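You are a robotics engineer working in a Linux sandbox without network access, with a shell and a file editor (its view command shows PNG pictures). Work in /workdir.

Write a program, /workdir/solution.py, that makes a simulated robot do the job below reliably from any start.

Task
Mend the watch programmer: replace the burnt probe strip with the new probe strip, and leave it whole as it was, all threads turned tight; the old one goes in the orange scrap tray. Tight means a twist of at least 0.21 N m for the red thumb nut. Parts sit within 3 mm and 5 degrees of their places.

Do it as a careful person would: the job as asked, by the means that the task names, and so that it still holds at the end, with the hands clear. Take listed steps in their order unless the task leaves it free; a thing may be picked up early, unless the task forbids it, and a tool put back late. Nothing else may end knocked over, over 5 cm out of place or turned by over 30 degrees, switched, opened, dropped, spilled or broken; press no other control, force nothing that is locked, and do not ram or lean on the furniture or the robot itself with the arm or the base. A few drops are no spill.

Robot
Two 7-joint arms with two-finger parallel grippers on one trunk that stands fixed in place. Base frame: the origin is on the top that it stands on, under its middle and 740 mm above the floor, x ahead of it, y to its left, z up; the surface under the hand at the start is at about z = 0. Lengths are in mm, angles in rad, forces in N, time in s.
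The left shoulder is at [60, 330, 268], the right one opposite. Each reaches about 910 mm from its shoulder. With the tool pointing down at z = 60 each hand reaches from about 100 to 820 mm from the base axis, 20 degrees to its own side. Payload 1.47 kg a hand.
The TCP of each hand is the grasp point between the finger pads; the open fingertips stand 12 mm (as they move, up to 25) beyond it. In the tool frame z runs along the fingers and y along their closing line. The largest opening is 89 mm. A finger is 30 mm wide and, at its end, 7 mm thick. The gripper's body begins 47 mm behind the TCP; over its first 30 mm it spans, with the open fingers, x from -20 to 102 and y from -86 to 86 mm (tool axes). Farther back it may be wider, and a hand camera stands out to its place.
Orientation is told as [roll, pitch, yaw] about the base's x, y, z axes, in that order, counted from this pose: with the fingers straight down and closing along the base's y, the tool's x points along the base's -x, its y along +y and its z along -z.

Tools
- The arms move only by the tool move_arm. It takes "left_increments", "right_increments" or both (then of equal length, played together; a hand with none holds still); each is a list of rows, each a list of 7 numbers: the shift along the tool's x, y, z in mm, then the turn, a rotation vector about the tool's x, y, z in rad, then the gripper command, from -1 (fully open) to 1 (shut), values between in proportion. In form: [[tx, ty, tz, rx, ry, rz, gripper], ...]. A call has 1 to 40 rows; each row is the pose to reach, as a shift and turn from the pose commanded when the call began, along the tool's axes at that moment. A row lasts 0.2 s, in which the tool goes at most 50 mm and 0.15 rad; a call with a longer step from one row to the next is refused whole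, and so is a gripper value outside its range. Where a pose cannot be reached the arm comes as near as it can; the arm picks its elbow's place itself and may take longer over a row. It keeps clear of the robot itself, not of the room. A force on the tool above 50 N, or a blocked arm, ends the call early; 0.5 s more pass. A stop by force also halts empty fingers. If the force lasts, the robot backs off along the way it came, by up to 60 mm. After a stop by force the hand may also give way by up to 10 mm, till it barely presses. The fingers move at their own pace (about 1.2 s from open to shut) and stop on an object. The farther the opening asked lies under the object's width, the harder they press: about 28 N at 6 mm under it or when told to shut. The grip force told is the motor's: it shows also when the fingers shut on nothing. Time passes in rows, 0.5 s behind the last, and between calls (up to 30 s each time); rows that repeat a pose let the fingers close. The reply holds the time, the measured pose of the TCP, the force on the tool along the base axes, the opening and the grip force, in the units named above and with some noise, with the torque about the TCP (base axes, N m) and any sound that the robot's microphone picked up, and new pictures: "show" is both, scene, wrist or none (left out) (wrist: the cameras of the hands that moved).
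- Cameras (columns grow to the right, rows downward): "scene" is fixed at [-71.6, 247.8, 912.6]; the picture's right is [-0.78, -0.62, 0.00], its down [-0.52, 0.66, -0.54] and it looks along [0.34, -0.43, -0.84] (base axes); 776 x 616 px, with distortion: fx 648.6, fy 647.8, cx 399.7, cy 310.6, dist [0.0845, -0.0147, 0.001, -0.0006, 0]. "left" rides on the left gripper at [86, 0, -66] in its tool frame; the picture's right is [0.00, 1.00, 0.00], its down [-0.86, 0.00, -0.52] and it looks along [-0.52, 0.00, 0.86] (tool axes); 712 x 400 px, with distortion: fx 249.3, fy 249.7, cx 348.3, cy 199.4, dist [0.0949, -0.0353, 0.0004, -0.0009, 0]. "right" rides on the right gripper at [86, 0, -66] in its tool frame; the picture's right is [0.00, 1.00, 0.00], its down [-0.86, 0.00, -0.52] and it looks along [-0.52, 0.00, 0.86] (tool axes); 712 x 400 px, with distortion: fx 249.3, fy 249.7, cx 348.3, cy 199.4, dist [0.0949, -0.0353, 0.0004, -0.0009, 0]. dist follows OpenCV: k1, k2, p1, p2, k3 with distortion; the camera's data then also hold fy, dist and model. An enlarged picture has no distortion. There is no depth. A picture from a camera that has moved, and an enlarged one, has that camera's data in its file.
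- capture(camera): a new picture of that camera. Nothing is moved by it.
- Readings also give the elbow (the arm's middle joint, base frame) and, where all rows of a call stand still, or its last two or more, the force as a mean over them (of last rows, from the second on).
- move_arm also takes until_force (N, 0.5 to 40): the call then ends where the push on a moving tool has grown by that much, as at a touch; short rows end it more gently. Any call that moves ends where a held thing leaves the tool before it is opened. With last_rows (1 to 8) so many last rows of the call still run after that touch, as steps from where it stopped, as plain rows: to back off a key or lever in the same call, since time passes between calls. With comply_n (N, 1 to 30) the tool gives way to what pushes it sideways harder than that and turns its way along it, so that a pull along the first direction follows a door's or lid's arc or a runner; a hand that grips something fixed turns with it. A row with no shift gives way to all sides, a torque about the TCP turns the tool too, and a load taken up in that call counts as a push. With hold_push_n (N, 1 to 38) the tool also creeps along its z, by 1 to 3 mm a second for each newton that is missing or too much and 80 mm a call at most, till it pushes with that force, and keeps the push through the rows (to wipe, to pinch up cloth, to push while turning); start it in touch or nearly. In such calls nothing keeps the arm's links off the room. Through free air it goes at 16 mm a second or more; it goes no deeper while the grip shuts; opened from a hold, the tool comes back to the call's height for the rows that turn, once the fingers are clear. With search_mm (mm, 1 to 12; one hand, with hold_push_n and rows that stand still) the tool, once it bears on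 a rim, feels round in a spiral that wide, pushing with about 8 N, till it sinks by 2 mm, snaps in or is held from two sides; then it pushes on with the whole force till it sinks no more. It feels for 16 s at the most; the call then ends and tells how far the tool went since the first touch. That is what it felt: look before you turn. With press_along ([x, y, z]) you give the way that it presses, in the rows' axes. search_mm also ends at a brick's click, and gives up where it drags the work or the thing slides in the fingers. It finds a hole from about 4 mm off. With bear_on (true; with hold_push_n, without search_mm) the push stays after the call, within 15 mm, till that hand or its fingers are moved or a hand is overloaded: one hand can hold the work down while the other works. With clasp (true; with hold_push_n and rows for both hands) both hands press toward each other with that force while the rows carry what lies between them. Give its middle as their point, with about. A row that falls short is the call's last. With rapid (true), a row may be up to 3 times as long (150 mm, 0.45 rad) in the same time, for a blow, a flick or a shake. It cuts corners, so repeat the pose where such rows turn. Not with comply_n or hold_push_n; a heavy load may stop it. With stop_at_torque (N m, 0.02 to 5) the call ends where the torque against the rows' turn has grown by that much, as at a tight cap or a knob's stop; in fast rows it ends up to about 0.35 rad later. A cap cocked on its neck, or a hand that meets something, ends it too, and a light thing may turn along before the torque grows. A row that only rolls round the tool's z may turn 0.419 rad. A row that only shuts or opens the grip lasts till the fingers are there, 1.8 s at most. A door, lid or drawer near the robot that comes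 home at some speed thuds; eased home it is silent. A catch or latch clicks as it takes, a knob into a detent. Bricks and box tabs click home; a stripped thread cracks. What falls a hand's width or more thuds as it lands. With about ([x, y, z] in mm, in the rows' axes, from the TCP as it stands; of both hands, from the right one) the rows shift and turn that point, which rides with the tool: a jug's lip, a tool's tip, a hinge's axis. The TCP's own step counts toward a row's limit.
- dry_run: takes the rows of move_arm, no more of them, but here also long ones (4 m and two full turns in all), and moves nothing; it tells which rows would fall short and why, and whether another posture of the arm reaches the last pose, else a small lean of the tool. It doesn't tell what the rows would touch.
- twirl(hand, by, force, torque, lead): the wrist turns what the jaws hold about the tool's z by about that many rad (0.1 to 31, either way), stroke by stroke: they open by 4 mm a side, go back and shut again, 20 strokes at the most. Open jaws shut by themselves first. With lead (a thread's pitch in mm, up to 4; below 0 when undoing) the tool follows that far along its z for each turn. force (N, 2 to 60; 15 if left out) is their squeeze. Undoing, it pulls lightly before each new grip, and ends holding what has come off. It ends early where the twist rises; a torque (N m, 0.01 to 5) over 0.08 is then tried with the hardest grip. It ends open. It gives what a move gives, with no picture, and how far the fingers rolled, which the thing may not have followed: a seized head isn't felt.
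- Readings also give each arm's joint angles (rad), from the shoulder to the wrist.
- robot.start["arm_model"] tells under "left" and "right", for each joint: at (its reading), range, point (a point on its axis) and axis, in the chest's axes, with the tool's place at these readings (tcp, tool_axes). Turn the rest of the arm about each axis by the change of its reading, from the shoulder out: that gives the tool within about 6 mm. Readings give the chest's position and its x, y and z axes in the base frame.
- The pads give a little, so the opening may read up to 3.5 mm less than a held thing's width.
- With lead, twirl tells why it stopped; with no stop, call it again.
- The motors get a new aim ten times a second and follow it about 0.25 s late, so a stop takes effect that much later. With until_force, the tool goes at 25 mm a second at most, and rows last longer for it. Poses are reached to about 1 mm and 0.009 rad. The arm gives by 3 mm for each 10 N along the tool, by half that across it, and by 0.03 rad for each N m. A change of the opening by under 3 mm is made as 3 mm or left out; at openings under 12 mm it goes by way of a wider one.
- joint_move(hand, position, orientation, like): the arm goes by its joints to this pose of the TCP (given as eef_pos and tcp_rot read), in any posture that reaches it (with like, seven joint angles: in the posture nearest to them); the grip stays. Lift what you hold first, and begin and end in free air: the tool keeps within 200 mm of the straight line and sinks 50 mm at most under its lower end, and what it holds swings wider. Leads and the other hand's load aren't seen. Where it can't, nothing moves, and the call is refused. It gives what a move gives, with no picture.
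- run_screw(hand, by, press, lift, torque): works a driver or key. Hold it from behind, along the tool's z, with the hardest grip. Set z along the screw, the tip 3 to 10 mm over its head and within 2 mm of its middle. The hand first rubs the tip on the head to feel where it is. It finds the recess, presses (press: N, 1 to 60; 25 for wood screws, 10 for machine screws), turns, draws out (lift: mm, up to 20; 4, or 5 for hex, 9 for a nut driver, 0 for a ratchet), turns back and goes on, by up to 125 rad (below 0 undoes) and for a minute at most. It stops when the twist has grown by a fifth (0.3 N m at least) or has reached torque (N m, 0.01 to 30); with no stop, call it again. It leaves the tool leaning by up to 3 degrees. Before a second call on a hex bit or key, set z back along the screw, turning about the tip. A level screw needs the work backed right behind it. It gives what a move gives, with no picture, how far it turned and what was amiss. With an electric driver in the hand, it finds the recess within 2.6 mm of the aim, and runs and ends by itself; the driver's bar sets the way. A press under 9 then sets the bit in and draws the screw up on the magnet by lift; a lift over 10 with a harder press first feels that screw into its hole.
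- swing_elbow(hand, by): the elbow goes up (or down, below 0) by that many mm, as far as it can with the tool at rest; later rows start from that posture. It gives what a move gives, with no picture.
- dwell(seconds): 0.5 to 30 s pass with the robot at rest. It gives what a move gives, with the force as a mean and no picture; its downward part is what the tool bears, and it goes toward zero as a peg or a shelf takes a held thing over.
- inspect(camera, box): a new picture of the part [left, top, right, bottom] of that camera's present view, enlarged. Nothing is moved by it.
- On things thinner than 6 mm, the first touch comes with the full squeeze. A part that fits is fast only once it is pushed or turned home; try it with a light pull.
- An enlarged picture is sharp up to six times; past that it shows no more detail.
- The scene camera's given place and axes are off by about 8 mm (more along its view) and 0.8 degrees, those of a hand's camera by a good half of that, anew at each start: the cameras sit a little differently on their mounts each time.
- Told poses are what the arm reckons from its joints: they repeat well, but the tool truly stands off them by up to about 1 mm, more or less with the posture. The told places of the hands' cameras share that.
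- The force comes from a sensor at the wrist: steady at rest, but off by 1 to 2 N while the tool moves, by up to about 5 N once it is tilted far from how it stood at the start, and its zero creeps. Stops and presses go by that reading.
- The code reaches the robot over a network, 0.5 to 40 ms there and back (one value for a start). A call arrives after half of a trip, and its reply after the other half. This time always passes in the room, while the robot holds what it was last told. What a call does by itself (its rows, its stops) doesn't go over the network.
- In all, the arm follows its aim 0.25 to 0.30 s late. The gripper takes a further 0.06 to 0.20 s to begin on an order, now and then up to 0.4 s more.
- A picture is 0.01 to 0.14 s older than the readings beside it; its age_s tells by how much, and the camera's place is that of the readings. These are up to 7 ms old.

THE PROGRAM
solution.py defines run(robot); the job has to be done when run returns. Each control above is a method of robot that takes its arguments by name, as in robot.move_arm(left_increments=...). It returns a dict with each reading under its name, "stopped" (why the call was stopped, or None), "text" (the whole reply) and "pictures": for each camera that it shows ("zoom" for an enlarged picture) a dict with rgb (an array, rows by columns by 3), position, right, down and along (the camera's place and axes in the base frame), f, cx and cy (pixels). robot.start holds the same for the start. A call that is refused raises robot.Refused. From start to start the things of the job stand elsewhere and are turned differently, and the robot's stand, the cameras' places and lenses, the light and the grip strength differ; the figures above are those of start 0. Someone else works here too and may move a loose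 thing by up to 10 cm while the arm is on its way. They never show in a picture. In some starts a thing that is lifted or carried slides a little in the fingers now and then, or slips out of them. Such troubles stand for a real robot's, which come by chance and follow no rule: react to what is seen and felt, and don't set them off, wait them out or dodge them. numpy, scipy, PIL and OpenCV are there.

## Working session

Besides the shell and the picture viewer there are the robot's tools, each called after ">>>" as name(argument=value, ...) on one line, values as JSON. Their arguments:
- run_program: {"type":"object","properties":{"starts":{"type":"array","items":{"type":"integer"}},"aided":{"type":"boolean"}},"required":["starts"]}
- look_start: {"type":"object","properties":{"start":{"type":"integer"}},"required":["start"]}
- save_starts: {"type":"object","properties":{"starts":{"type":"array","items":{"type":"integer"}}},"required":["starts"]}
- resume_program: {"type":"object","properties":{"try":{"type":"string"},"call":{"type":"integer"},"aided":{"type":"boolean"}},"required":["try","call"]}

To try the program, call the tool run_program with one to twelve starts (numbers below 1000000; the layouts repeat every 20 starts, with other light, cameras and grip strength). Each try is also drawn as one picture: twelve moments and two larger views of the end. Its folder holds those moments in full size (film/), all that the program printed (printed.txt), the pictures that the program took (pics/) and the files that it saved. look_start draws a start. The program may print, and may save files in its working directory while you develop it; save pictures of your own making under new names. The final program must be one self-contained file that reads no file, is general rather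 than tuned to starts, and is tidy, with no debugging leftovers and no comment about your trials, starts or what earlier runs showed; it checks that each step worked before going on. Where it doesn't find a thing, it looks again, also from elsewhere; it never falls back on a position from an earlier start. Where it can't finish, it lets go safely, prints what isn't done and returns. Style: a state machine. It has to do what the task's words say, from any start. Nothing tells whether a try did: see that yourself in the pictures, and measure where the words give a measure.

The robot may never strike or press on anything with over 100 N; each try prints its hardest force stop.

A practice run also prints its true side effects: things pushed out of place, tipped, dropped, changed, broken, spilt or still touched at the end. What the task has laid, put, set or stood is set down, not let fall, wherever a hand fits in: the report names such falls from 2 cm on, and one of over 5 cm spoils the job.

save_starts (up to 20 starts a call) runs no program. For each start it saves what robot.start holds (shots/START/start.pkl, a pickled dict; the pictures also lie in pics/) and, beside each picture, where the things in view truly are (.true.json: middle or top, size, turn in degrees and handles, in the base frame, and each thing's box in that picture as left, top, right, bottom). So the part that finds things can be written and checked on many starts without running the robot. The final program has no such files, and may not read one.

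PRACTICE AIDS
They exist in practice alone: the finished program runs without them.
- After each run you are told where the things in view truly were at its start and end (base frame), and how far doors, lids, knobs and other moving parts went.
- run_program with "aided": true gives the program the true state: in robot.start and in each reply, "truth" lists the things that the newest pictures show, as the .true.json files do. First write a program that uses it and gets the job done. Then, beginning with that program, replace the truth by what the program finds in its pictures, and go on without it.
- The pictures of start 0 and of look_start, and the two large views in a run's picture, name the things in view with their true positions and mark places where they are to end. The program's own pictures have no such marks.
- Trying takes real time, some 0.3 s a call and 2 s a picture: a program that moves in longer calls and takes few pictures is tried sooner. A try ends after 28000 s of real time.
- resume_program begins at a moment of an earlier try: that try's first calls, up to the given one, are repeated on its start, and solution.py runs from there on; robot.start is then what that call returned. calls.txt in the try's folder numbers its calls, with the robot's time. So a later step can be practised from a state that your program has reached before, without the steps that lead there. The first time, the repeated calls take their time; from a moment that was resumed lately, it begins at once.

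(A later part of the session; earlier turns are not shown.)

```bash
cd /workdir && cat src/50_arm.py src/60_planning.py
```

```text
# ---------------------------------------------------------------- arms

SHOULDER, UPPER_ARM, FOREARM = 268.0, 297.0, 351.0
WRIST, WRIST_OFFSET = 250.0, 76.0    # behind the TCP, and aside from the tool's axis


def line(start, end, step=45.0, angle=0.14):
    """Poses from start to end, evenly spaced."""
    way = inverse(start) @ end
    six = np.r_[way[:3, 3], rotvec(way[:3, :3])]
    count = int(np.ceil(max(np.linalg.norm(six[:3]) / step, np.linalg.norm(six[3:]) / angle, 1e-6)))
    return [start @ nudge(six * (k + 1) / count) for k in range(count)]


def finger_length(opening):
    """How far the fingertips stand beyond the TCP."""
    return np.interp(opening, (30, 40, 55, 70, 89), (25, 24.2, 21.7, 18.5, 12))


class Arm:
    """One arm with its gripper and camera. pose is where it is, aim where it was told to be."""

    ROWS = 40
    GIVE = 0.35     # mm for each N along the tool

    def __init__(self, robot, side):
        model = robot.start["arm_model"][side]
        self.robot, self.side = robot, side
        self.base = np.add(model["point"][0], robot.start["chest position"])[:2]
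        self.mirror = np.sign(model["axis"][0][2])
        self.camera = Camera()
        self.opening = WIDE_OPEN
        self.beyond = []    # poses that it fell short of
        self.read(robot.start)
        self.aim = self.pose
        first = View(robot.start["pictures"][side], self.camera)
        self.mount = inverse(self.pose) @ first.told

    def read(self, reply):
        def reading(name):
            return np.array(reply[f"{self.side}_{name}"], float)

        self.pose = frame(reading("eef_pos"), Rotation.from_euler("xyz", reading("tcp_rot")).as_matrix() @ TOOL_AT_ZERO)
        self.force = reading("mean force" if f"{self.side}_mean force" in reply else "wrist_force")
        self.torque = reading("ft_torque")
        self.width = float(reading("grip_width"))
        self.is_wound_up = abs(reading("joint angles")[2]) > 1.5
        self.sway = apart(reading("elbow"), self.elbow(self.pose[None])[0])

    def bearing(self, poses):
        """The direction from the arm's base to these poses."""
        return np.arctan2(poses[..., 1, 3] - self.base[1], poses[..., 0, 3] - self.base[0])

    def roll(self, poses):
        """The turn of the last joint at these poses: zero with the camera facing away from the base."""
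        return wrap(np.arctan2(poses[..., 1, 0], poses[..., 0, 0]) - self.bearing(poses))

    def elbow(self, poses):
        """These poses of the tool, moved to where the elbow is with them if it stands straight above the arm."""
        wrists = poses @ shift(z=-WRIST)
        out, up = np.linalg.norm(wrists[:, :2, 3] - self.base, axis=1) - WRIST_OFFSET, wrists[:, 2, 3] - SHOULDER
        span, bearing = np.hypot(out, up), self.bearing(wrists)
        cosine = (span ** 2 + UPPER_ARM ** 2 - FOREARM ** 2) / (2 * span * UPPER_ARM)
        rise = np.arctan2(up, out) + np.arccos(np.clip(cosine, -1, 1))
        upper_arms = np.column_stack([np.cos(rise) * np.cos(bearing), np.cos(rise) * np.sin(bearing), np.sin(rise)])
        wrists[:, :3, 3] = np.r_[self.base, SHOULDER] + UPPER_ARM * upper_arms
        return wrists

    def rows(self, poses, openings):
        rows, last = [], np.zeros(3)
        for pose, opening in zip(poses, openings):
            way = inverse(self.aim) @ pose
            vector = rotvec(way[:3, :3])
            longer = vector * (1 - 2 * np.pi / max(np.linalg.norm(vector), 1e-9))
            last = min(vector, longer, key=lambda choice: np.linalg.norm(choice - last))
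            rows.append(np.round([*way[:3, 3], *last, 1 - 2 * opening / WIDE_OPEN], 5).tolist())
        return {f"{self.side}_increments": rows}

    def follow(self, poses, openings=None, **stops):
        """Go through the poses, one a row. Tells whether one of the stops ended the move."""
        openings = openings or [self.opening] * len(poses)
        for first in range(0, len(poses), self.ROWS):
            batch = slice(first, first + self.ROWS)
            reply = self.robot.move_arm(**self.rows(poses[batch], openings[batch]), **stops)
            self.read(reply)
            self.aim, self.opening = poses[batch][-1], openings[batch][-1]
            stopped, short = reply["stopped"], "out of reach" in reply["text"]
            if stopped or (short and np.abs(self.aim - self.pose).max() > 3):
                self.aim = self.pose
                if stopped and "left the tool" in stopped:
                    raise Slipped(f"it slipped out of the {self.side} hand")
                if stopped and stops:
                    return True
                self.beyond.append(poses[-1])
                raise OutOfReach(stopped or f"the {self.side} arm falls short")
        return False

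    def venture(self, poses, is_by_wall):
        """Go through the poses; where the arm falls short, come back the same way.

        The elbow sways aside as the tool rolls, so by a wall it is raised again after each bit of roll.
        """
        trail = [self.aim] + poses
        bits = np.abs(np.diff(self.roll(np.array(trail)))).cumsum() // 0.6 * is_by_wall
        try:
            for bit in np.unique(bits):
                if is_by_wall and self.sway > 40:
                    self.read(self.robot.swing_elbow(hand=self.side, by=200))
                self.follow([pose for pose, own in zip(poses, bits) if own == bit])
        except OutOfReach:
            last = int(np.argmin([np.linalg.norm((pose - self.pose)[:3] * (150, 150, 150, 1)) for pose in trail]))
            self.follow(line(self.aim, trail[last]) + trail[last::-1])
            raise

    def glide(self, goal, step=45.0, rest=0, **stops):
        return self.follow(line(self.aim, goal, step) + [goal] * rest, **stops)

    def settle(self, goal):
        """Go to a pose in free air, and take out what the arm falls short of it."""
        self.glide(goal, step=20, rest=1)
        for _ in range(2):
            miss = inverse(goal) @ self.pose
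            if np.abs(miss[:2, 3]).max() < 0.35 and np.abs(rotvec(miss[:3, :3])).max() < 0.003:
                break
            self.aim = self.pose
            self.glide(goal, rest=1)

    def sink(self, level, step, force):
        """Go straight down to a level, past what only rubs, till something bears the tool up."""
        before = self.pose[2, 3]
        while before > level + 1 and self.glide(at_height(self.aim, level), step, until_force=force):
            if self.pose[2, 3] > before - 1:
                return
            before = self.pose[2, 3]

    def feel_in(self, push, reach):
        """Bear down and feel round in a spiral till the held thing sinks in."""
        if not self.follow([self.aim] * 3, hold_push_n=push, search_mm=reach):
            self.aim = raised(self.pose, -self.GIVE * push)

    def feel_play(self, start, reach):
        """Lean the held thing to four sides against what it sits in. Gives the pose in the middle of its play."""
        middle = start
        for way in (shift(x=reach), shift(y=reach)):
            ends = []
            for side in (way, inverse(way)):
                self.glide(middle @ side, step=reach, rest=1)
                ends.append(inverse(middle) @ self.pose)
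            middle = middle @ flat(*np.mean(ends, 0)[:2, 3], 0, np.mean([heading(end) for end in ends]))
        return middle

    def grip(self, opening):
        self.follow([self.aim], [opening])

    def jump(self, goal):
        """Go by the joints, into the posture with the elbow straight above the arm."""
        like = [self.mirror * self.bearing(goal), 0, 0, 2.0, 0, 1.2, -self.mirror * self.roll(goal)]
        orientation = Rotation.from_matrix(goal[:3, :3] @ TOOL_AT_ZERO).as_euler("xyz")
        reply = self.robot.joint_move(hand=self.side, position=goal[:3, 3].tolist(),
                                      orientation=orientation.tolist(), like=[float(angle) for angle in like])
        self.read(reply)
        self.aim = self.pose if reply["stopped"] else goal
        if reply["stopped"]:
            raise Setback(reply["stopped"])

    def try_out(self, poses):
        """Make sure, without moving, that the arm can go through these poses."""
        if "fall short" in self.robot.dry_run(**self.rows(poses, [self.opening] * len(poses)))["text"]:
            self.beyond.append(poses[-1])
            raise OutOfReach(f"the {self.side} arm would fall short")

    def fingers(self):
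        """The fingers as blinds for the hand's camera."""
        inner, tip = self.width / 2, finger_length(self.width) + 2
        boxes = [((-15, inner - 1, -60), (15, inner + 16, tip)), ((-13, inner + 10, -70), (13, inner + 32, tip - 42))]
        return [(pose, *box) for pose in (self.pose, self.pose @ spin(z=np.pi)) for box in boxes]

    def look(self):
        """A view from the hand's camera, with its place reckoned from the TCP's."""
        view = View(self.robot.capture(camera=self.side)["pictures"][self.side], self.camera, self.fingers())
        self.pose = frame(self.pose[:3, 3], view.told[:3, :3] @ self.mount[:3, :3].T)
        view.told = self.pose @ self.mount
        return view


# ---------------------------------------------------------------- room to move in

CARRY_FLOOR = 24.0
MARGIN = 9.0
POINT = np.zeros((1, 4))       # a ball of no size
PITCH_RANGE = (-0.25, 1.15)    # of a hand at the table
BASE_BOX, TRAY_BOX = ((-140, -55, 0), (140, 55, 35)), ((-130, -60, 0), (130, 60, 34))
HANDS_APART, STAND_OFF = 80.0, 120.0    # in a hand-over: along the part, and before they meet
OVERHAND = 18.0                         # how far the TCP is from the middle of a long part that has tipped over


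def hand_balls(opening):
    """The hand as balls (x, y, z, radius) in the tool's frame."""
    half, tip = opening / 2, finger_length(opening)
    one_side = [(-7, half + 4, tip - 6, 6), (7, half + 4, tip - 6, 6), (0, half + 9, tip - 26, 16),
                (0, half + 16, -30, 22), (0, half + 18, -66, 24), (0, 35, -100, 42)]
    middle = [(84, 0, -68, 24), (55, 0, -95, 28), (0, 0, -70, 24), (0, 0, -150, 52), (0, 0, -210, 70), (0, 0, -270, 90)]
    return np.array(one_side + [(x, -y, z, r) for x, y, z, r in one_side] + middle, float)


def pitched(angle):
    """A tool pose that has a small part on the table between its pads, pitched by the angle with the camera rising."""
    height = 2 + 25 * np.cos(angle) + 15 * abs(np.sin(angle))
    return shift(-16 * np.sin(angle), 0, height) @ spin(x=np.pi) @ spin(y=angle)


def load_balls(kind, held):
    points = apply(held, kind.underside)
    return np.column_stack([points, np.zeros(len(points))])


def clearance(poses, balls, obstacles):
    """For each pose, the least gap between the balls and the obstacles (pose, low, high, rounding)."""
    centres = (poses[:, :3, :3] @ balls[:, :3].T + poses[:, :3, 3:]).transpose(1, 0, 2).astype(np.float32)
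    gaps = np.full(centres.shape[1:], np.inf, np.float32)
    for pose, low, high, rounding in obstacles:
        back = inverse(pose @ shift(*np.add(low, high) / 2)).astype(np.float32)
        local = np.tensordot(back[:3, :3], centres, 1) + back[:3, 3, None, None]
        outside = np.maximum(np.abs(local) - np.subtract(high, low).astype(np.float32)[:, None, None] / 2, 0)
        gaps = np.minimum(gaps, np.sqrt((outside ** 2).sum(0)) - rounding)
    return (gaps - balls[:, 3]).min(1)


def lowest_free(poses, floor, balls, obstacles):
    """How far each pose has to be raised, from floor on, for the balls to clear the obstacles; infinite if in vain."""
    need = np.full(len(poses), np.inf)
    for z in np.r_[np.arange(floor, floor + 130, 6.0), np.arange(floor + 130, 420, 20.0)]:
        left = np.flatnonzero(np.isinf(need))
        if len(left):
            need[left[clearance(raised(poses[left], z), balls, obstacles) > MARGIN]] = z
    return need


def nearest_reach(z):
    """How near to its own base a hand gets with its fingers down."""
    return np.interp(z, (25, 60, 120), (185, 172, 155))


class Room:
    """What stands on the table, and which poses and ways are good for the arms."""

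    def __init__(self, arms, parts):
        self.arms, self.parts = arms, parts
        self.device = self.tray = self.leaflet = None
        self.chart = Chart()
        self.bare = self.inland = None
        self.walls = []
        self.taken = []      # boxes on the table, each with the only part that may still be put there

    def other(self, arm):
        return self.arms[arm is self.arms[0]]

    def place_under(self, pose):
        for place, centre, half in ((Place.SEAT, self.device, (139, 54)), (Place.TRAY, self.tray, (130, 60))):
            if np.all(np.abs((inverse(centre) @ pose)[:2, 3]) < half):
                return place
        return Place.TABLE

    def map_table(self, views):
        """Note how far each cell is from anything that isn't bare table, and from the table's outline."""
        bare = np.any([self.chart.paint(view, brown, 0) > 0.5 for view in views], 0)
        bare = ndimage.binary_opening(ndimage.binary_closing(bare, border_value=1), iterations=3)
        labels, _ = ndimage.label(bare)
        table = labels == np.bincount(labels[bare]).argmax()
        outline = cv2.fillConvexPoly(np.zeros(bare.shape, np.uint8),
                                     cv2.convexHull(cv2.findNonZero(table.astype(np.uint8))), 1)
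        self.bare, self.inland = (ndimage.distance_transform_edt(mask) * self.chart.cell for mask in (table, outline))
        right, back, _ = np.percentile(apply(inverse(self.device), self.chart.points[table]), 99.8, axis=0)
        self.walls = [(self.device, low, np.add(low, 4000), 0) for low in ((right, -2000, -2000), (-2000, back, -2000))]

    def fixtures(self):
        """The leaflet, the camera stand, the arms' columns and the walls behind and to the right of the table."""
        half = LEAFLET_WIDTH / 2 + 6
        boxes = [(self.leaflet @ spin(x=LEAFLET_LEAN), (-half, 0, -170), (half, LEAFLET_SLOPE + 10, 0), 5),
                 (frame(), (0, 0, 0), (0, 0, 700), 48), (frame(), (0, 0, 150), (0, 0, 200), 70)]
        for arm in self.arms:
            boxes += [(shift(*arm.base), (0, 0, 0), (0, 0, 300), 48), (shift(*arm.base), (0, 0, 270), (0, 0, 300), 85)]
        return boxes + self.walls

    def things(self, but=None, at=None):
        """The low things, but for one part and for what makes up the place that the hand is at."""
        passed = [but]
        if at is Place.SEAT and but.carrier:
            passed, at = [but, but.carrier], None
        elif at in (Place.SEAT, Place.TRAY):
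            passed += [part for part in self.parts if part.place is at]
        boxes = [(part.pose, *part.kind.box, 0) for part in self.parts if part not in passed and part.pose is not None]
        if at is not Place.SEAT:
            boxes += [(self.device, *BASE_BOX, 0), (self.device, (-160, -9, 0), (160, 9, 9), 0)]
            boxes += [(self.device, (x - 9, -9, 0), (x + 9, 9, STUD_TOP), 0) for x in (-STUD_X, STUD_X)]
        return boxes + (hollow(self.tray, *TRAY_BOX, 3) if at is Place.TRAY else [(self.tray, *TRAY_BOX, 0)])

    def blinds(self, but=None, at=None):
        return [box[:3] for box in self.fixtures()[:1] + self.walls + self.things(but, at)]

    def volume(self, centre, views, part):
        """The space round a place that a part is sought in. Others of its kind are hidden from the views."""
        bodies = [(each.pose @ each.kind.lie(each.lean), each.kind) for each in self.parts
                  if each is not part and each.pose is not None]
        for view in views:
            view.blinds += [(pose, *kind.box) for pose, kind in bodies if kind is part.kind]
        others = self.fixtures() + [(pose, *solid) for pose, kind in bodies for solid in kind.shape.solids]
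        return Volume(centre, views, others + [(self.device, *BASE_BOX)] + hollow(self.tray, *TRAY_BOX, 10),
                      others + hollow(self.device, *BASE_BOX, 2) + hollow(self.tray, *TRAY_BOX, 17))

    def nooks(self, part):
        """The ways that a long part may lie tight along the programmer's base: stances and leans."""
        return [(self.device @ shift(x, side * (57 + part.kind.breadth(lean) / 2)), lean)
                for x in range(-96, 97, 48) for side in (-1, 1) for lean in QUARTER_LEANS]

    def likelihood(self, kind, stance, lean):
        """How well a way to lie agrees with what is under the part."""
        feet = apply(stance, kind.underside)
        on_base = is_within(feet * (1, 1, 0) + UP, [(self.device, (-134, -50, 0), (134, 50, 35))])
        gaps = feet[:, 2] - 35 * on_base
        is_sunk, is_afloat = gaps.min() < -4 - 0.3 * np.ptp(feet[:, 2]), gaps.min() > 6 and not on_base.any()
        return (0.8 if lean else 1.0) * (0.3 if is_sunk else 0.6 if is_afloat else 1.0)

    def is_by_wall(self, arm):
        return clearance(shift(*arm.base)[None], POINT, self.walls).item() < UPPER_ARM + 110

    def cramp(self, arm, poses):
        """How near the elbow comes to a wall, or the hand to the other shoulder: from 0 for clear to 1 for touching."""
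        from_wall = clearance(arm.elbow(poses), POINT, self.walls)
        from_shoulder = np.linalg.norm((poses @ shift(z=-90))[:, :3, 3] - np.r_[self.other(arm).base, SHOULDER], axis=1)
        return np.maximum(ramp(from_wall, 160, 115), ramp(from_shoulder, 220, 195))

    def strain(self, arm, poses, opening, obstacles):
        """How awkward each pose is for the arm; infinite where it is out of reach or the hand has no room."""
        places = (poses @ shift(z=-WRIST))[:, :2, 3]
        other = self.other(arm)
        reach, roll = np.linalg.norm(places - arm.base, axis=1), np.abs(arm.roll(poses))
        from_other, from_stand = np.linalg.norm(places - other.base, axis=1), np.linalg.norm(places, axis=1)
        gap, cramp = clearance(poses, hand_balls(opening), obstacles), self.cramp(arm, poses)
        cost = (4 * ramp(reach, 260, 150) ** 2 + 3 * ramp(reach, 480, 700) ** 2 + 2 * ramp(roll, 1.5, 2.7) ** 2
                + 4 * ramp(from_other, 290, 160) ** 2 + 3 * ramp(from_stand, 190, 110) ** 2 + 3 * ramp(gap, 25, 0) ** 2)
        for pose in arm.beyond:
            is_near = np.linalg.norm(poses[:, :3, 3] - pose[:3, 3], axis=1) < 60
            cost += 6 * (is_near & (poses[:, :2, 1] @ pose[:2, 1] > 0.8))
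        possible = ((reach > nearest_reach(poses[:, 2, 3])) & (reach < 700) & (roll < 2.7)
                    & (places[:, 0] > 60) & (from_other > 160) & (from_stand > 110) & (gap > 1))
        return np.where(possible & (cramp < 1), cost + 3 * cramp, np.inf)

    def route(self, arm, start, goal, balls, but=None):
        """The lowest and shortest way from start to goal: what it costs, and its waypoints. None if there is none."""
        rolls, chord = (arm.roll(start), arm.roll(goal)), (goal - start)[:2, 3]
        shares = np.linspace(0, 1, int(max(apart(start, goal) / 22, abs(rolls[1] - rolls[0]) / 0.14)) + 2)
        ways = []
        for bulge, delay in itertools.product((0, -0.2, 0.2, -0.45, 0.45), (1.0, 2.5, 0.4)):
            spokes = (start[:2, 3] - arm.base + np.outer(shares, chord)
                      + np.outer(bulge * np.sin(np.pi * shares), (-chord[1], chord[0])))
            reach = np.linalg.norm(spokes, axis=1)
            least, most = (np.interp(shares, (0, 0.3, 0.7, 1), (reach[0], limit, limit, reach[-1]))
                           for limit in (210, 600))
            spokes *= (np.clip(reach, least, most) / reach)[:, None]
            azimuths = np.arctan2(spokes[:, 1], spokes[:, 0]) + rolls[0] + (rolls[1] - rolls[0]) * shares ** delay
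            ways.append([downward(*place, 0, azimuth) for place, azimuth in zip(arm.base + spokes, azimuths)])
        ways, depth = np.array(ways), (balls[:, 2] + balls[:, 3]).max()
        floor = np.interp(shares, (0, 1), (start[2, 3], goal[2, 3])) if but is None else goal[2, 3] * (shares == 1)
        fixtures = [(*box[:3], box[3] + min(clearance(np.array([start, goal]), balls, [box]).min() - MARGIN - 2, 0))
                    for box in self.fixtures()]    # the way may be as close to them as its ends are
        need = lowest_free(ways.reshape(-1, 4, 4), CARRY_FLOOR + depth, balls, fixtures + self.things(but))
        need = ndimage.maximum_filter1d(need.reshape(len(ways), -1), 3, axis=1)
        need = np.maximum(need, np.maximum(floor, min(start[2, 3], goal[2, 3])))
        ways[:, :, 2, 3] = np.minimum(np.maximum.accumulate(need, 1), np.maximum.accumulate(need[:, ::-1], 1)[:, ::-1])
        ways = ways[np.isfinite(need).all(1)]
        if not len(ways):
            return None
        strides = sum(lever * np.linalg.norm(np.diff(ways[:, :, :3, column], axis=1), axis=2)
                      for column, lever in ((3, 1), (0, 75)))
        costs = (strides * (ways[:, 1:, 2, 3] - depth + 30)).sum(1) / 20000
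        costs += [self.cramp(arm, way).sum() for way in ways]
        return costs.min(), [*ways[costs.argmin()], goal]

    def parking(self, arm, part, held, start):
        """Poses of the part on bare table with room round it, and what each costs from the tool's start."""
        places = self.chart.points[::4, ::4].reshape(-1, 3)
        places = places[(self.chart.at(self.bare, places) > 30) & (self.chart.at(self.inland, places) > 90)
                        & (np.linalg.norm(places - start[:3, 3], axis=1) < 480)]
        poses = np.repeat([spin(z=heading(self.device) + yaw) for yaw in np.arange(16) * np.pi / 8], len(places), 0)
        poses[:, :3, 3] = np.tile(places, (16, 1))
        load = load_balls(part.kind, frame())
        feet = np.einsum("nij,mj->nmi", poses[:, :3, :3], load[:, :3]) + poses[:, None, :3, 3]
        poses = poses[self.chart.at(self.bare, feet).min(1) > 14]
        obstacles = self.fixtures() + self.things(part) + [box for owner, box in self.taken if owner is not part]
        gaps = clearance(poses, load, obstacles)
        poses, gaps = poses[gaps > 26], gaps[gaps > 26]
        tools = poses @ inverse(held)
        way = np.linalg.norm(tools[:, :2, 3] - start[:2, 3], axis=1) + 80 * np.abs(arm.roll(tools) - arm.roll(start))
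        behind = apply(inverse(self.leaflet), poses[:, :3, 3])[:, 1]
        cost = self.strain(arm, tools, part.opening, obstacles) + ramp(gaps, 50, 25) + 3 * ramp(behind, -60, 60)
        if part.kind.is_small and part.lean:
            cost += self.strain(arm, poses @ pitched(PITCH_RANGE[0]), part.opening, obstacles) + np.abs(arm.roll(poses))
        return poses, cost + way / 250

    def pushes(self, arm, part):
        """The ways to push a part into the open with the shut fingers: what each costs, and the tool's first and last
        pose. A long part is pushed lengthwise."""
        kind, stance = part.kind, part.pose
        things = self.fixtures() + self.things(part, Place.TRAY)
        beside = [box for box in things if apply(box[0], box[2])[2] > stance[2, 3] + 4 or box[1][2] < 0]
        feet = np.array([stance @ shift(x, y * kind.breadth(part.lean) / kind.size[1], 5)
                         for x, y, _ in kind.underside])
        for direction in np.linspace(0, 2 * np.pi, 12 if kind.is_small else 2, endpoint=False):
            behind, along = stance @ spin(z=direction) @ shift(-kind.size[0] / 2 - 26), heading(stance) + direction
            shoves = np.array([shift(far * np.cos(along), far * np.sin(along)) for far in range(0, 200, 25)])
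            gaps = np.array([np.minimum(clearance(shove @ feet, POINT, beside), 40) for shove in shoves])
            is_free = (gaps.min(1) > gaps[0].min() - 3) & (self.chart.at(self.inland, (shoves @ stance)[:, :3, 3]) > 40)
            for y, azimuth in itertools.product((0, 5, -5, 10, -10, 15, -15), along + np.arange(4) * np.pi / 2):
                tools = shoves @ downward(*apply(behind, (0, y, finger_length(0) + 4)), azimuth)
                strains = np.maximum.accumulate(np.where(is_free, self.strain(arm, tools, 0, things), np.inf))
                for k in range(2, len(shoves)):
                    yield strains[k] + abs(y) / 4 + k / 2 - gaps[k - 1].mean() / 2, tools[0], tools[k]

    def meeting(self, giver, grip, load, part):
        """The giver's pose for a hand-over between the arms, where grip is the taker's pose in its tool's frame.

        Both tools tilt alike, each with its wrist toward its own arm.
        """
        obstacles = self.fixtures() + self.things(part)
        offers = np.array([flat(x, 0, z, 0) @ spin(x=np.pi + giver.mirror * np.pi / 4)
                           for x in (340, 400, 460) for z in range(100, 400, 40)])
        offers = offers[clearance(offers, load, obstacles) > 30]
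        cost = offers[:, 2, 3] / 100 + sum(self.strain(arm, poses @ shift(z=back), WIDE_OPEN, obstacles)
                                           for arm, poses in ((giver, offers), (self.other(giver), offers @ grip))
                                           for back in (0, -STAND_OFF))
        if np.isinf(cost.min()):
            raise OutOfReach("there is no room for a hand-over")
        return offers[cost.argmin()]
```

```bash
cd /workdir && for s in 132 136 138 139 142; do echo "=== $s"; grep -n -i "setback" runs/059_start$s/printed.txt; done; cat dev/jt.py; cat dev/dr.sh dev/sm.sh dev/res.sh; cat dev/debug.py
```

```text
=== 132
1:Setback in CARRY: the right arm falls short
=== 136
1:Setback in GRASP: the clamp bar is no longer under the hand
=== 138
1:Setback in CARRY: it slipped out of the left hand
=== 139
1:Setback in GRASP: the left arm falls short
=== 142
1:Setback in CARRY: it slipped out of the left hand
import pickle,sys,numpy as np
np.set_printoptions(precision=2,suppress=True,linewidth=200)
J=pickle.load(open(f'/workdir/runs/{sys.argv[1]}/joints.pkl','rb')); lo,hi=int(sys.argv[2]),int(sys.argv[3])
for n,k,a,rows,p,r,e,q in J:
    if lo<=n<=hi:
        base=np.array([60,330 if a=='left' else -330]); d=np.array(p[:2])-base
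        print(n,k[:6],a[0],rows,np.round(p).astype(int),'reach %.0f yaw %.2f'%(np.hypot(*d),r[2]),'elb',np.round(e).astype(int),np.array(q))
#!/bin/bash
# drop summary
for d in /workdir/runs/$1_start${2:-*}; do echo "== $(basename $d)"; grep -E "Setback|MOVED|Traceback|Error|SUMMARY|left the tool|passed its limit" $d/log.txt | grep -v "let go" | sed 's/SUMMARY //; s/Setback in /! /; s/thumb nut/nut/g; s/probe //g; s/\. / /g; s/\.\]/]/g; s/\.0\b//g; s/  */ /g' | cut -c1-105 | uniq -c | sed 's/^ *1 //' | head -${3:-24}; done
#!/bin/bash
# summary of runs: dev/sm.sh 027
for d in /workdir/runs/$1_start*; do echo "== $(basename $d)"; grep -E "Setback|MOVED|sound|Traceback|Error|SUMMARY|left the tool|passed its limit|doesn't look" $d/log.txt | cut -c1-${2:-130} | head -${3:-14}; done
#!/bin/bash
# dev/res.sh "RUN:CALL RUN:CALL" [python lines...]: build for a resume; cuts down the state files for that
cd /workdir; python3 - "$1" > /tmp/res.py <<'PY'
import sys,pickle,os
out=[]
for a in sys.argv[1].split():
    r,c=a.split(':'); c=int(c); d=f'/workdir/runs/cut/{r}_{c}'
    if not os.path.exists(d+'/states.pkl'):
        os.makedirs(d,exist_ok=True); s=pickle.load(open(f'/workdir/runs/{r}/states.pkl','rb'))
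        pickle.dump({-1:s.get(-1,{}),c:s[c]},open(d+'/states.pkl','wb'))
    out.append((f'cut/{r}_{c}',c))
print('RESUME=%r'%out)
PY
shift; for l in "$@"; do echo "$l" >> /tmp/res.py; done
echo "DROP_CHANCE=0" > /tmp/nodrop.py
./build.sh dev/debug.py dev/drop.py /tmp/nodrop.py dev/old.py /tmp/res.py


# ======== development wrapper
import pickle, io, time
np.set_printoptions(precision=2, suppress=True, linewidth=200)
RESUME = None
BIG = {}
JOINTS = []
STOP = None
class Counting:
    def __init__(s, r): s.__dict__.update(r=r, n=0, clock=0, truth=[], last=None)
    def __getattr__(s, k):
        v = getattr(s.r, k)
        if k in ("start", "Refused"): return v
        def f(**kw):
            s.n += 1
            rep = v(**kw); s.clock = rep.get("clock", s.clock)
            if rep.get("truth"):
                for t in rep["truth"]:
                    if t["name"] in ("leaflet", "orange scrap tray") and "centre" in t:
                        o = s.__dict__.setdefault("was", {}).get(t["name"], t["centre"]); s.was[t["name"]] = t["centre"]
                        if np.linalg.norm(np.subtract(o, t["centre"])) > 3: print("   !! MOVED", s.n, t["name"], o, t["centre"])
                s.truth = rep["truth"]
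            t = rep.get("text", "")
            for a in ("left", "right"):
                if a + "_elbow" in rep and (kw.get("hand") == a or a + "_increments" in kw):
                    JOINTS.append((s.n, k, a, len(kw.get(a + "_increments", ())), rep[a + "_eef_pos"], rep[a + "_tcp_rot"], rep[a + "_elbow"], rep[a + "_joint angles"]))
            for l in t.split("\n"):
                if "sound" in l or ("out of reach" in l and k != "swing_elbow") or ("fall short" in l): print("   !!", s.n, l[:170])
            if rep.get("stopped") and "as was asked" not in rep["stopped"]: print("   !!", s.n, rep["stopped"][:150], *[(rep[a + "_elbow"], rep[a + "_joint angles"]) for a in ("left", "right") if "blocked" in rep["stopped"] and a in rep["stopped"]])
            return rep
        return f
_fit = fit
def fit(kind, guess, views, spans, freedom):
    p, sh = _fit(kind, guess, views, spans, freedom)
    d = inverse(guess) @ p
    print("   fit %.2f" % sh, d[:3, 3].round(1), (1000 * rotvec(d[:3, :3])).round().astype(int), "at", p[:3, 3].round(1))
    return p, sh
_cal = calibrate
def calibrate(views, guess, camera):
    p, sh = _cal(views, guess, camera)
    print("   cal %.2f n=%d" % (sh, len(views)), camera.error[:3], (1000 * camera.error[3:]).round(), p[:2, 3], "%.4f" % heading(p))
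    return p, sh
_tighten = Wrench.turn
def _turn(self, angle, step=0.4, **stops):
    r0 = self.arm.roll(self.arm.aim); s = _tighten(self, angle, step, **stops)
    LOG.append(f"{self.arm.roll(self.arm.aim) - r0:.2f}:{self.arm.torque[2]:.2f}:{np.linalg.norm(self.arm.force[:2]):.0f}" if abs(angle) > 0.06 else f"{self.arm.torque[2]:.2f}")
    return s
LOG = []
Wrench.turn = _turn
_ch = Job.check_hold
def _check(self):
    h0 = self.held.copy()
    try: _ch(self)
    finally:
        d = inverse(h0) @ self.held; p = self.arm.pose @ self.held
        c = apply(p, (0, 0, {BAR: 9, PLATE: 5.7, STRIP: 10, BURNT_STRIP: 10, NUT: 9.5, MODULE: 5.5, BARE_PLATE: 5.7}[self.part.kind]))
        t = true_of(self, tname(self.part), c)
        s = f"   hold d {d[:3, 3].round(1)} {(1000 * rotvec(d[:3, :3])).round().astype(int)}"
        if t: s += f" | true-est {((np.array(t['centre']) - c) @ self.arm.pose[:3, :3]).round(1)} span {t['foot_top_z'][1] - t['foot_top_z'][0]:.0f} est tilt {1000 * tilt(p):.0f}"
        print(s)
Job.check_hold = _check
KINDS = dict(NUT=NUT, BAR=BAR, PLATE=PLATE, STRIP=STRIP, BURNT_STRIP=BURNT_STRIP, MODULE=MODULE, BARE_PLATE=BARE_PLATE)
def run(robot):
    import sys, traceback
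    out = sys.stdout; sys.stdout = open("log.txt", "w", buffering=1)
    try: _run(robot)
    except Exception: traceback.print_exc(file=sys.stdout)
    finally:
        sys.stdout.close(); sys.stdout = out
        L = [l.strip()[:110] for l in open("log.txt") if any(k in l for k in ("Setback", "MOVED", "Error", "SUMMARY"))]
        print("\n".join(L[-2:]))
def _run(robot):
    R = Counting(robot)
    class P(pickle.Pickler):
        def persistent_id(s, o):
            if o is R: return "R"
            if isinstance(o, Kind): return [k for k, v in KINDS.items() if v is o][0]
            if isinstance(o, enum.Enum): return type(o).__name__ + "." + o.name
            if isinstance(o, View): return "None"
            if isinstance(o, Chart): return "Chart()"
            if isinstance(o, np.ndarray) and o.size > 20000:
                BIG.setdefault(hash(o.tobytes()), o); return f"BIG[{hash(o.tobytes())}]"
            if isinstance(o, type) and o.__module__ == Job.__module__: return o.__name__
    class U(pickle.Unpickler):
        def persistent_load(s, k): return R if k == "R" else eval(k.replace("DRAG", "PUSH"))
    saved = {-1: BIG}
    if RESUME:
        found = []
        for name, call in RESUME:
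            old = pickle.load(open(f"/workdir/runs/{name}/states.pkl", "rb")); BIG.update(old.get(-1, {}))
            job, state = U(io.BytesIO(old[call])).load(); del old
            miss = sum(np.linalg.norm(a.pose[:3, 3] - robot.start[a.side + "_eef_pos"]) for a in job.arms)
            found.append((miss, name, call, job, state))
        miss, name, R.n, job, state = min(found, key=lambda f: f[0]); del found
        print("resumed", name, R.n, "miss", round(miss, 1))
        if "prepare" in globals(): state = prepare(job, state) or state
    else:
        job, state = Job(R), State.SURVEY
    try:
        while state is not State.END:
            b = io.BytesIO(); P(b).dump((job, state)); saved[R.n] = b.getvalue()
            extra = ""
            if state is State.SIGHT:
                extra = f"{job.arm.side} tool {inverse(job.held)[:2, 3].round()} roll {job.arm.roll(job.pose_for(job.arm) @ inverse(job.held)):.1f} -> {job.target.name} {job.goal[:2, 3].round()} {np.degrees(heading(job.goal)):.0f} roll {job.arm.roll(job.goal @ inverse(job.held)):.1f}"
            if state not in (State.NEXT, State.PLAN): print(f"[{R.n} {R.clock:.0f}s] {state.name} {job.part.name if job.part and state is State.SIGHT else ''} {extra}")
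            if STOP and STOP(job, state): break
            state = job.advance(state)
            if LOG: print("   turns", " ".join(LOG)); LOG.clear()
        if job.room.walls: print("ELBOW", [(a.side, round(clearance(shift(*a.base)[None], POINT, job.room.walls).item()), *min([(round(clearance(shift(*j[6])[None], POINT, job.room.walls).item()), j[0]) for j in JOINTS if j[2] == a.side] or [()])) for a in job.arms], sum(j[1] == "swing_elbow" for j in JOINTS))
        print("SUMMARY calls", R.n, "clock", round(R.clock), "MB", __import__("resource").getrusage(0).ru_maxrss // 1000, "left", [str(s) for s in job.steps][:1])
    finally:
        pickle.dump(saved, open("states.pkl", "wb")); pickle.dump(JOINTS, open("joints.pkl", "wb"))
def tname(part): return "watch module" if part.carrier else part.name.replace("left ", "").replace("right ", "")
def true_of(job, name, near):
    c=[t for t in job.robot.truth if name in t["name"] and "centre" in t]
    return min(c,key=lambda t:np.linalg.norm(np.array(t["centre"])-near)) if c else None
```

```bash
cd /workdir && for s in 132 136 138 139 142; do echo "=== $s"; grep -n -B7 -A3 "Setback" runs/059_start$s/log.txt | cut -c1-170; done
```

```text
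=== 132
117-   tray 0.54 [ 378.91 -474.5 ] 1.57759410503417
118-   fit 0.93 [-0.1  1.1 -0. ] [0 0 2] at [ 379.1 -474.9    4. ]
119-Done: burnt probe strip in the scrap tray.
120-[214 418s] SIGHT new probe strip right tool [0. 0.] roll 1.6 -> SEAT [ 329. -155.] 90 roll 1.0
121-   fit 0.92 [2.3 3.2 0. ] [ 0  0 37] at [344.4  94.4   0. ]
122-[216 425s] GRASP  
123-   fit 0.18 [11.9 -1.7  0. ] [ 0  0 -7] at [334.7 101.5   0. ]
124:Setback in GRASP: the new probe strip is no longer under the hand
125-[222 429s] RECOVER  
126-[224 431s] FIND  
127-   fit 0.17 [-2.1  1.8 -4.1] [  8 -20   4] at [ 331.4 -152.5   30.9]
--
194-   hold d [0.  0.  0.1] [0 0 0]
195-   probe (0, 2) [ 1.1 -0.3  3.3] [ 1.9  0.2 -0.6] [ 0.03 -0.03 -0.14]
196-   share 0.95 of 0.90
197-   hold d [ 0. -0. -0.] [ 0 -3  1]
198-   probe (0, -2) [ 0.5 -0.2  5.5] [ 0.  -0.2  0.4] [0.04 0.01 0.01]
199-   share 0.92 of 0.90
200-   hold d [0. 0. 0.] [0 1 0]
201:Setback in ENTER: the new probe strip doesn't go in
202-[299 547s] RECOVER  
203-[299 547s] LIFT  
204-   share 0.91 of 0.90
205-   hold d [-0.  0.  0.] [0 0 0]
206-[301 548s] CARRY  
207-   !! 302 right hand out of reach, approached as far as the arm can: row 17 (row 17: joint 2, 4 at its end (1 is at the shoulder); short by 8.0 mm and 0.035 rad)
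208-   !! 303 right hand out of reach, approached as far as the arm can: row 1 (row 1: joint 2, 4 at its end (1 is at the shoulder); short by 11.0 mm and 0.017 rad)
209:Setback in CARRY: the right arm falls short
210-[303 554s] RECOVER  
211-[303 554s] LIFT  
212-   fit 0.69 [0.  0.1 0.6] [  0 -59  -7] at [ 193.3 -246.    31.7]
=== 136
162-   fit 0.78 [-0.   0.4  0.3] [0 4 1] at [ 279.9 -154.8   47.3]
163-   off [[-112.5, 0.4, 0.7], [113.5, 0.8, -0.2]]
164-Done: nest plate in its seat.
165-[276 496s] SIGHT clamp bar left tool [ 0. -0.] roll -0.6 -> SEAT [ 280. -154.] -90 roll -0.4
166-   fit 0.82 [ 0.2 -0.  -0. ] [0 0 0] at [319.9 280.9  -0. ]
167-[281 504s] GRASP  
168-   fit 0.36 [-8.  -8.4 -0. ] [  0   0 -26] at [308.2 280.7  -0. ]
169:Setback in GRASP: the clamp bar is no longer under the hand
170-[287 508s] RECOVER  
171-[289 510s] FIND  
172-   fit 0.45 [ 0.1  3.1 -0.7] [-41  -6  -4] at [ 283.  -154.4   65.3]
=== 138
73-   !! 183 stopped in row 2 (right hand): the arm was blocked (forearm on something outside); the commanded pose is now the measured one ([-18.9, -482.9, 510.9], [0.873
74-[183 362s] VERIFY  
75-   fit 0.75 [ 5.9 -5.2  0. ] [0 0 3] at [ 234.8 -253.9    0. ]
76-Done: clamp bar on the table.
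77-[184 362s] SIGHT nest plate right tool [0. 0.] roll 0.6 -> TABLE [176.  56.] -90 roll 0.3
78-   !! 186 stopped in row 2 (right hand): the arm was blocked (forearm on something outside); the commanded pose is now the measured one ([-19.8, -482.1, 511.0], [0.869
79-   !! 187 stopped in row 2 (right hand): the arm was blocked; the commanded pose is now the measured one ([-18.1, -482.0, 511.0], [0.874, -0.728, -0.792, 3.156, -0.808
80:Setback in SIGHT: stopped in row 2 (right hand): the arm was blocked; the commanded pose is now the measured one
81-[187 367s] RECOVER  
82-   !! 189 stopped in row 2 (right hand): the arm was blocked (forearm on something outside); the commanded pose is now the measured one ([-20.1, -482.0, 511.2], [0.871
83-[189 369s] FIND  
--
235-   fit 0.78 [ 0.  -0.1  0. ] [ 0  0 -1] at [175.7  56.7  -0. ]
236-   seen 0.81 [ 0.03 -0.09  0.01]
237-[304 548s] LIFT  
238-   share 0.81 of 0.81
239-   hold d [0. 0. 0.] [0 0 0]
240-[306 550s] CARRY  
241-   !! 307 stopped in row 5 (left hand): the held thing left the tool; the commanded pose is now the measured one
242:Setback in CARRY: it slipped out of the left hand
243-[307 551s] RECOVER  
244-[309 553s] FIND  
245-   fit 0.27 [0.2 3.4 1.4] [-14   3   3] at [333.4  45.2  48.4]
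=== 139
113-   fit 0.97 [-1.9 -1.6 -0. ] [ 0  0 12] at [ 600.9 -209.     4. ]
114-Done: burnt probe strip in the scrap tray.
115-[221 422s] SIGHT new probe strip left tool [-45.   0.] roll -0.6 -> SEAT [344. -17.] 135 roll 0.1
116-   fit 0.73 [ 1.7  0.8 -0. ] [ 0  0 28] at [218.4 273.   -0. ]
117-[226 431s] GRASP  
118-   fit 0.71 [-0.3  0.3 -0. ] [0 0 0] at [218.3 272.6  -0. ]
119-   !! 233 left hand out of reach, approached as far as the arm can: row 5 (row 5: the arm would meet the robot's body; short by 6.0 mm and 0.0 rad)
120:Setback in GRASP: the left arm falls short
121-[233 437s] RECOVER  
122-[235 439s] FIND  
123-   fit 0.19 [-2.7  4.   4.4] [12 -2  5] at [344.5 -12.7  39.4]
=== 142
18-   fit 0.99 [-0.7  0.4 -0. ] [ 0 -1 31] at [379.3 209.5 106. ]
19-   share 0.99 of 0.95
20-   hold d [-0.7  0.4 -0. ] [0 0 0]
21-[98 198s] CARRY  
22-   fit 0.63 [ 5.9 -3.4 -0.2] [  0   0 265] at [319.2 305.8  24. ]
23-   share 0.63 of 0.95
24-   hold d [0. 0. 0.] [0 0 0]
25:Setback in CARRY: the left thumb nut isn't seen in the fingers as it was
26-[101 207s] RECOVER  
27-[101 207s] LIFT  
28-   hold d [0. 0. 0.] [0 0 0]
--
56-   turns 0.40:0.02:0 3.19:-0.02:3 3.59:-0.01:4 3.59:-0.03:1 3.59:-0.03:3 3.59:-0.03:2 3.59:0.02:2 3.59:-0.03:3 3.59:-0.02:1 3.59:0.00:0 3.59:-0.02:0 3.59:0.00:1
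57-[153 338s] LIFT  
58-   fit 0.93 [-0.1  0.1 -0.7] [-2 -2 18] at [379.6 -20.  104.9]
59-   share 0.93 of 0.89
60-   hold d [-0.1  0.1 -0.7] [0 0 0]
61-[155 339s] CARRY  
62-   !! 156 stopped in row 31 (left hand): the held thing left the tool; the commanded pose is now the measured one
63:Setback in CARRY: it slipped out of the left hand
64-[156 346s] RECOVER  
65-[158 348s] FIND  
66-   fit 0.87 [ 0.5 -0.4  0.7] [   1   -9 -309] at [445.3 279.3   0.7]
```

```bash
cd /workdir && sed -n 124,260p runs/059_start132/log.txt | cut -c1-170
```

```text
Setback in GRASP: the new probe strip is no longer under the hand
[222 429s] RECOVER  
[224 431s] FIND  
   fit 0.17 [-2.1  1.8 -4.1] [  8 -20   4] at [ 331.4 -152.5   30.9]
   fit 0.27 [-2.2  1.9 -0.4] [-13  -1 -12] at [274.  -72.6  19.8]
   fit 0.20 [-2.3 -1.5 -3.2] [17 -3  2] at [402.7 -77.7  -6.2]
   fit 0.21 [-4.5  0.8  3. ] [-21   2  -3] at [258.3 -87.   11.2]
   fit 0.47 [-0.9  1.9 -1.5] [ 1 -1  0] at [ 273.9 -108.5   19.9]
   fit 0.30 [-0.8  0.8 -2.7] [7 3 1] at [ 255.  -105.6   25.7]
   fit 0.17 [ 0.5 -0.1 -0.6] [ 2 -7 -1] at [404.1 -85.   -2.1]
   fit 0.32 [ 0.8 -3.5  3.8] [27 -5 -6] at [ 259.3 -135.6   15.5]
   fit 0.37 [ 1.5  1.8 -0.3] [ 3 -2 -3] at [ 273.  -179.8   19.8]
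   fit 0.23 [-2.7  2.6 -2.5] [ 8 -3 -2] at [ 253.4 -129.2   22.5]
   fit 0.14 [ 1.5 -0.3  0.1] [-7 -3 -5] at [ 404.5 -177.5    0.1]
   fit 0.40 [ 2.5 -3.8  4. ] [ 9 -1 -2] at [ 259.8 -184.    17.3]
   fit 0.43 [ 2.9  1.7 -1.3] [-8 -2 -3] at [ 272.7 -199.2   19.7]
   fit 0.16 [-0.8 -3.  -1.1] [5 2 3] at [ 262.3 -182.1   19.6]
   fit 0.38 [ 1.1 -3.6  3.5] [17  0  0] at [ 259.6 -230.5   17.1]
   fit 0.35 [0.3 0.  0.5] [ 1 -4  9] at [ 271.2 -253.6   18. ]
   fit 0.19 [-0.7  0.9  0.1] [ 9 -1  7] at [ 257.2 -239.3   16.9]
   fit 0.88 [-0.8 -0.7  0.5] [  2 -15  -6] at [381.9  42.8   1.2]
   fit 0.87 [-0.7  0.7 -0.7] [ 7 14  6] at [381.9  42.8  13. ]
   fit 0.54 [ 0.4  0.  -0.6] [20 17 -6] at [379.7  44.5  -0.4]
   fit 0.50 [-0.2  0.1 -0.1] [ 9 -5  3] at [395.1  36.8   9.5]
   fit 0.41 [-0.2  0.2  0.6] [-9 10  2] at [379.9  42.4  -1.2]
   fit 0.43 [-0.5 -0.2  0.8] [-49 -10 -18] at [391.5  36.9  11.7]
   fit 0.38 [-1.8  0.6  0.1] [17 -1  5] at [383.8 193.8  11.4]
   fit 0.49 [-1.8  0.5  0. ] [16  1 -5] at [385.6 195.5  22.7]
   fit 0.17 [-1.2  0.8 -1. ] [16 -5  5] at [273.8 314.8 103.1]
   fit 0.24 [-1.  -2.6  5. ] [10 -2  1] at [269.1 318.9  96.2]
   fit 0.36 [1.7 1.2 0.7] [ 56   0 -18] at [393.   49.3 -10.1]
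   fit 0.45 [-1.  -1.4 -0. ] [ 52 -10 -10] at [400.7  32.6  -6.1]
   fit 0.17 [-0.5  0.5  0.2] [33  6  7] at [277.7 305.1 106.8]
   fit 0.22 [-2.1  1.9 -1.6] [-24   7  11] at [279.  301.  110.5]
   fit 0.33 [ 1.8 -1.7  0.2] [-40  -2   1] at [413.6 -47.6  78. ]
   fit 0.35 [ 2.9  0.2 -0.7] [24  7  0] at [402.6 -29.9  75.2]
   fit 0.29 [ 0.4 -0.1 -0.4] [-18   9  13] at [491.  -31.1   4.9]
   fit 0.43 [ 4.3  0.1 -0.5] [44  2 -2] at [478.9 -52.8   0.8]
   fit 0.35 [2.9 0.1 0.1] [-9 -5 -2] at [377.9 197.2  18.7]
   fit 0.36 [2.  0.2 0.7] [-13   5   3] at [372.  189.8  16.2]
   way 149 1.0 [381.93  42.77   1.23] 151 0.0 0
   way 124 0.24 [381.82  42.67  -6.96] 151 0.01 3.1
   way 35 0.3 [379.68  44.45  -0.41] 153 0.1 0
[235 454s] SIGHT new probe strip right tool [15.  0.] roll 1.7 -> SEAT [ 329. -155.] 90 roll 1.0
   fit 0.93 [-1.5  0.8  0. ] [ 0  0 14] at [382.8  41.3   0. ]
[240 488s] GRASP  
   fit 0.94 [ 0.2  0.  -0. ] [0 0 0] at [382.7  41.4  -0. ]
   fit 0.94 [0.  0.3 0. ] [0 0 2] at [382.7  41.    0. ]
   seen 0.90 [ 0.01  0.03 -0.35]
[247 494s] LIFT  
   share 0.90 of 0.90
   hold d [ 0.  -0.  -0.1] [ 0 -1  0]
[249 495s] CARRY  
   share 0.95 of 0.90
   hold d [ 0.1 -0.   0.1] [0 0 0]
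[251 500s] ENTER  
   probe (0, 0) [0.5 0.1 2.9] [ 0.4 -0.4 -0.3] [0.06 0.08 0.  ]
   share 0.92 of 0.90
   hold d [0.1 0.  0.2] [ 0 -2 -1]
   probe (1.2, 1.2) [0.2 0.5 5.2] [ 0.5 -0.1  0. ] [0.03 0.08 0.01]
   share 0.92 of 0.90
   hold d [ 0.1 -0.   0. ] [ 0 -1  1]
   probe (-1.2, -1.2) [-0.1 -0.3  4.2] [-0.3 -0.1  0.9] [-0.04  0.08 -0.05]
   share 0.93 of 0.90
   hold d [0. 0. 0.] [0 1 0]
   probe (-1.2, 1.2) [ 0.1 -0.2  2.8] [ 1.8  0.4 -0.6] [0.06 0.03 0.01]
   share 0.92 of 0.90
   hold d [ 0. -0.  0.] [ 0 -1  1]
   probe (1.2, -1.2) [0.4 0.2 4.9] [-0.1 -0.7  0.9] [0.11 0.02 0.02]
   share 0.93 of 0.90
   hold d [0.  0.  0.1] [0 0 0]
   probe (0, 2) [ 1.1 -0.3  3.3] [ 1.9  0.2 -0.6] [ 0.03 -0.03 -0.14]
   share 0.95 of 0.90
   hold d [ 0. -0. -0.] [ 0 -3  1]
   probe (0, -2) [ 0.5 -0.2  5.5] [ 0.  -0.2  0.4] [0.04 0.01 0.01]
   share 0.92 of 0.90
   hold d [0. 0. 0.] [0 1 0]
Setback in ENTER: the new probe strip doesn't go in
[299 547s] RECOVER  
[299 547s] LIFT  
   share 0.91 of 0.90
   hold d [-0.  0.  0.] [0 0 0]
[301 548s] CARRY  
   !! 302 right hand out of reach, approached as far as the arm can: row 17 (row 17: joint 2, 4 at its end (1 is at the shoulder); short by 8.0 mm and 0.035 rad)
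   !! 303 right hand out of reach, approached as far as the arm can: row 1 (row 1: joint 2, 4 at its end (1 is at the shoulder); short by 11.0 mm and 0.017 rad)
Setback in CARRY: the right arm falls short
[303 554s] RECOVER  
[303 554s] LIFT  
   fit 0.69 [0.  0.1 0.6] [  0 -59  -7] at [ 193.3 -246.    31.7]
   fit 0.69 [-0.1  0.1  3.5] [  0 101  -8] at [ 194.1 -245.    32.3]
   fit 0.37 [ 0.   0.3 -4.9] [  0 -81   0] at [ 191.8 -247.6   28.8]
   fit 0.39 [0.1 0.  5.5] [ 1 93 15] at [ 195.  -244.    32.3]
   fit 0.32 [-0.1  0.1 -0.8] [ 0 -1 -1] at [ 191.4 -248.4   35.6]
   fit 0.34 [-0.   0.2 -3.3] [ 0 90  5] at [ 198.5 -239.3   22.6]
   fit 0.39 [-0.1  0.1  3.1] [ 0 78  2] at [ 192.  -247.7   42. ]
   share 0.69 of 0.90
   hold d [-0.   0.1 -3.9] [  0 -59  -7]
[305 555s] CARRY  
   fit 0.44 [-0.  -0.5 -1.1] [  0 -83   2] at [ 158.7 -562.6   28.2]
   fit 0.73 [-0.1 -0.2  4.2] [  0 -12  11] at [ 160.2 -563.4   31.1]
   fit 0.31 [ 0.   0.5 -2.5] [ 0 16  1] at [ 157.7 -560.2   29.4]
   fit 0.41 [-0.   0.6  4.4] [ 0 94 -8] at [ 162.2 -564.4   29.2]
   fit 0.43 [-0.1  0.6 -1.3] [  0 -94   0] at [ 156.6 -558.8   33.7]
   fit 0.41 [-0.   0.7 -1.7] [ 0 71 -1] at [ 165.9 -568.1   22.1]
   fit 0.33 [ 0.  -0.3  5. ] [ 0 50  0] at [ 157.5 -560.3   42.5]
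   share 0.73 of 0.90
   hold d [ 1.4 -0.2 -2.7] [   0 -172   11]
[307 561s] LOWER  
   down [-0.5 -9.4  3.9] [ 0.5 -0.1 -0.1] [-0.01  0.04  0.03]
[310 567s] RELEASE  
[312 570s] VERIFY  
   fit 0.58 [ 6.6 -8.7  0. ] [ 0  0 21] at [ 158.6 -562.9    0. ]
[313 570s] SIGHT new probe strip right tool [0. 0.] roll 0.4 -> SEAT [ 329. -155.] -90 roll -2.1
   fit 0.55 [-0.4  0.1  0. ] [0 0 3] at [ 158.3 -562.5    0. ]
   fit 0.88 [ 0.4  0.4 -0. ] [ 0  0 29] at [ 168.1 -571.9   -0. ]
[315 572s] SIGHT new probe strip right tool [0. 0.] roll 0.4 -> SEAT [ 329. -155.] -90 roll -2.1
   fit 0.91 [-0.  -0.3  0. ] [ 0  0 -1] at [ 167.9 -572.1    0. ]
[317 573s] GRASP  
   fit 0.70 [ 0.5  0.3 -0. ] [ 0  0 -1] at [ 168.4 -572.2   -0. ]
   fit 0.69 [-0.   0.4  0. ] [0 0 2] at [ 168.  -571.9    0. ]
   seen 0.79 [ 0.06 -0.01  0.48]
[326 582s] LIFT  
   share 0.80 of 0.79
   hold d [ 0.1 -0.   0.1] [0 0 0]
[328 583s] CARRY  
   share 0.85 of 0.79
   hold d [ 0.3 -0.1 -1. ] [ 0 -3  2]
[330 590s] ENTER  
   probe (0, 0) [ 0.5 -0.   0.5] [0.4 1.  0.7] [-0.06  0.09  0.02]
[335 597s] LOWER  
   down [0.5 0.1 0.1] [0.5 0.2 1.8] [-0.15  0.1   0.02]
   share 0.88 of 0.79
   hold d [0.2 0.1 0.1] [ 0  0 -1]
   ends [0.19 0.11]
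[337 598s] RELEASE  
[339 602s] VERIFY  
   fit 0.81 [0.  0.6 0.2] [-4  3  0] at [ 330.  -155.4   35.2]
```

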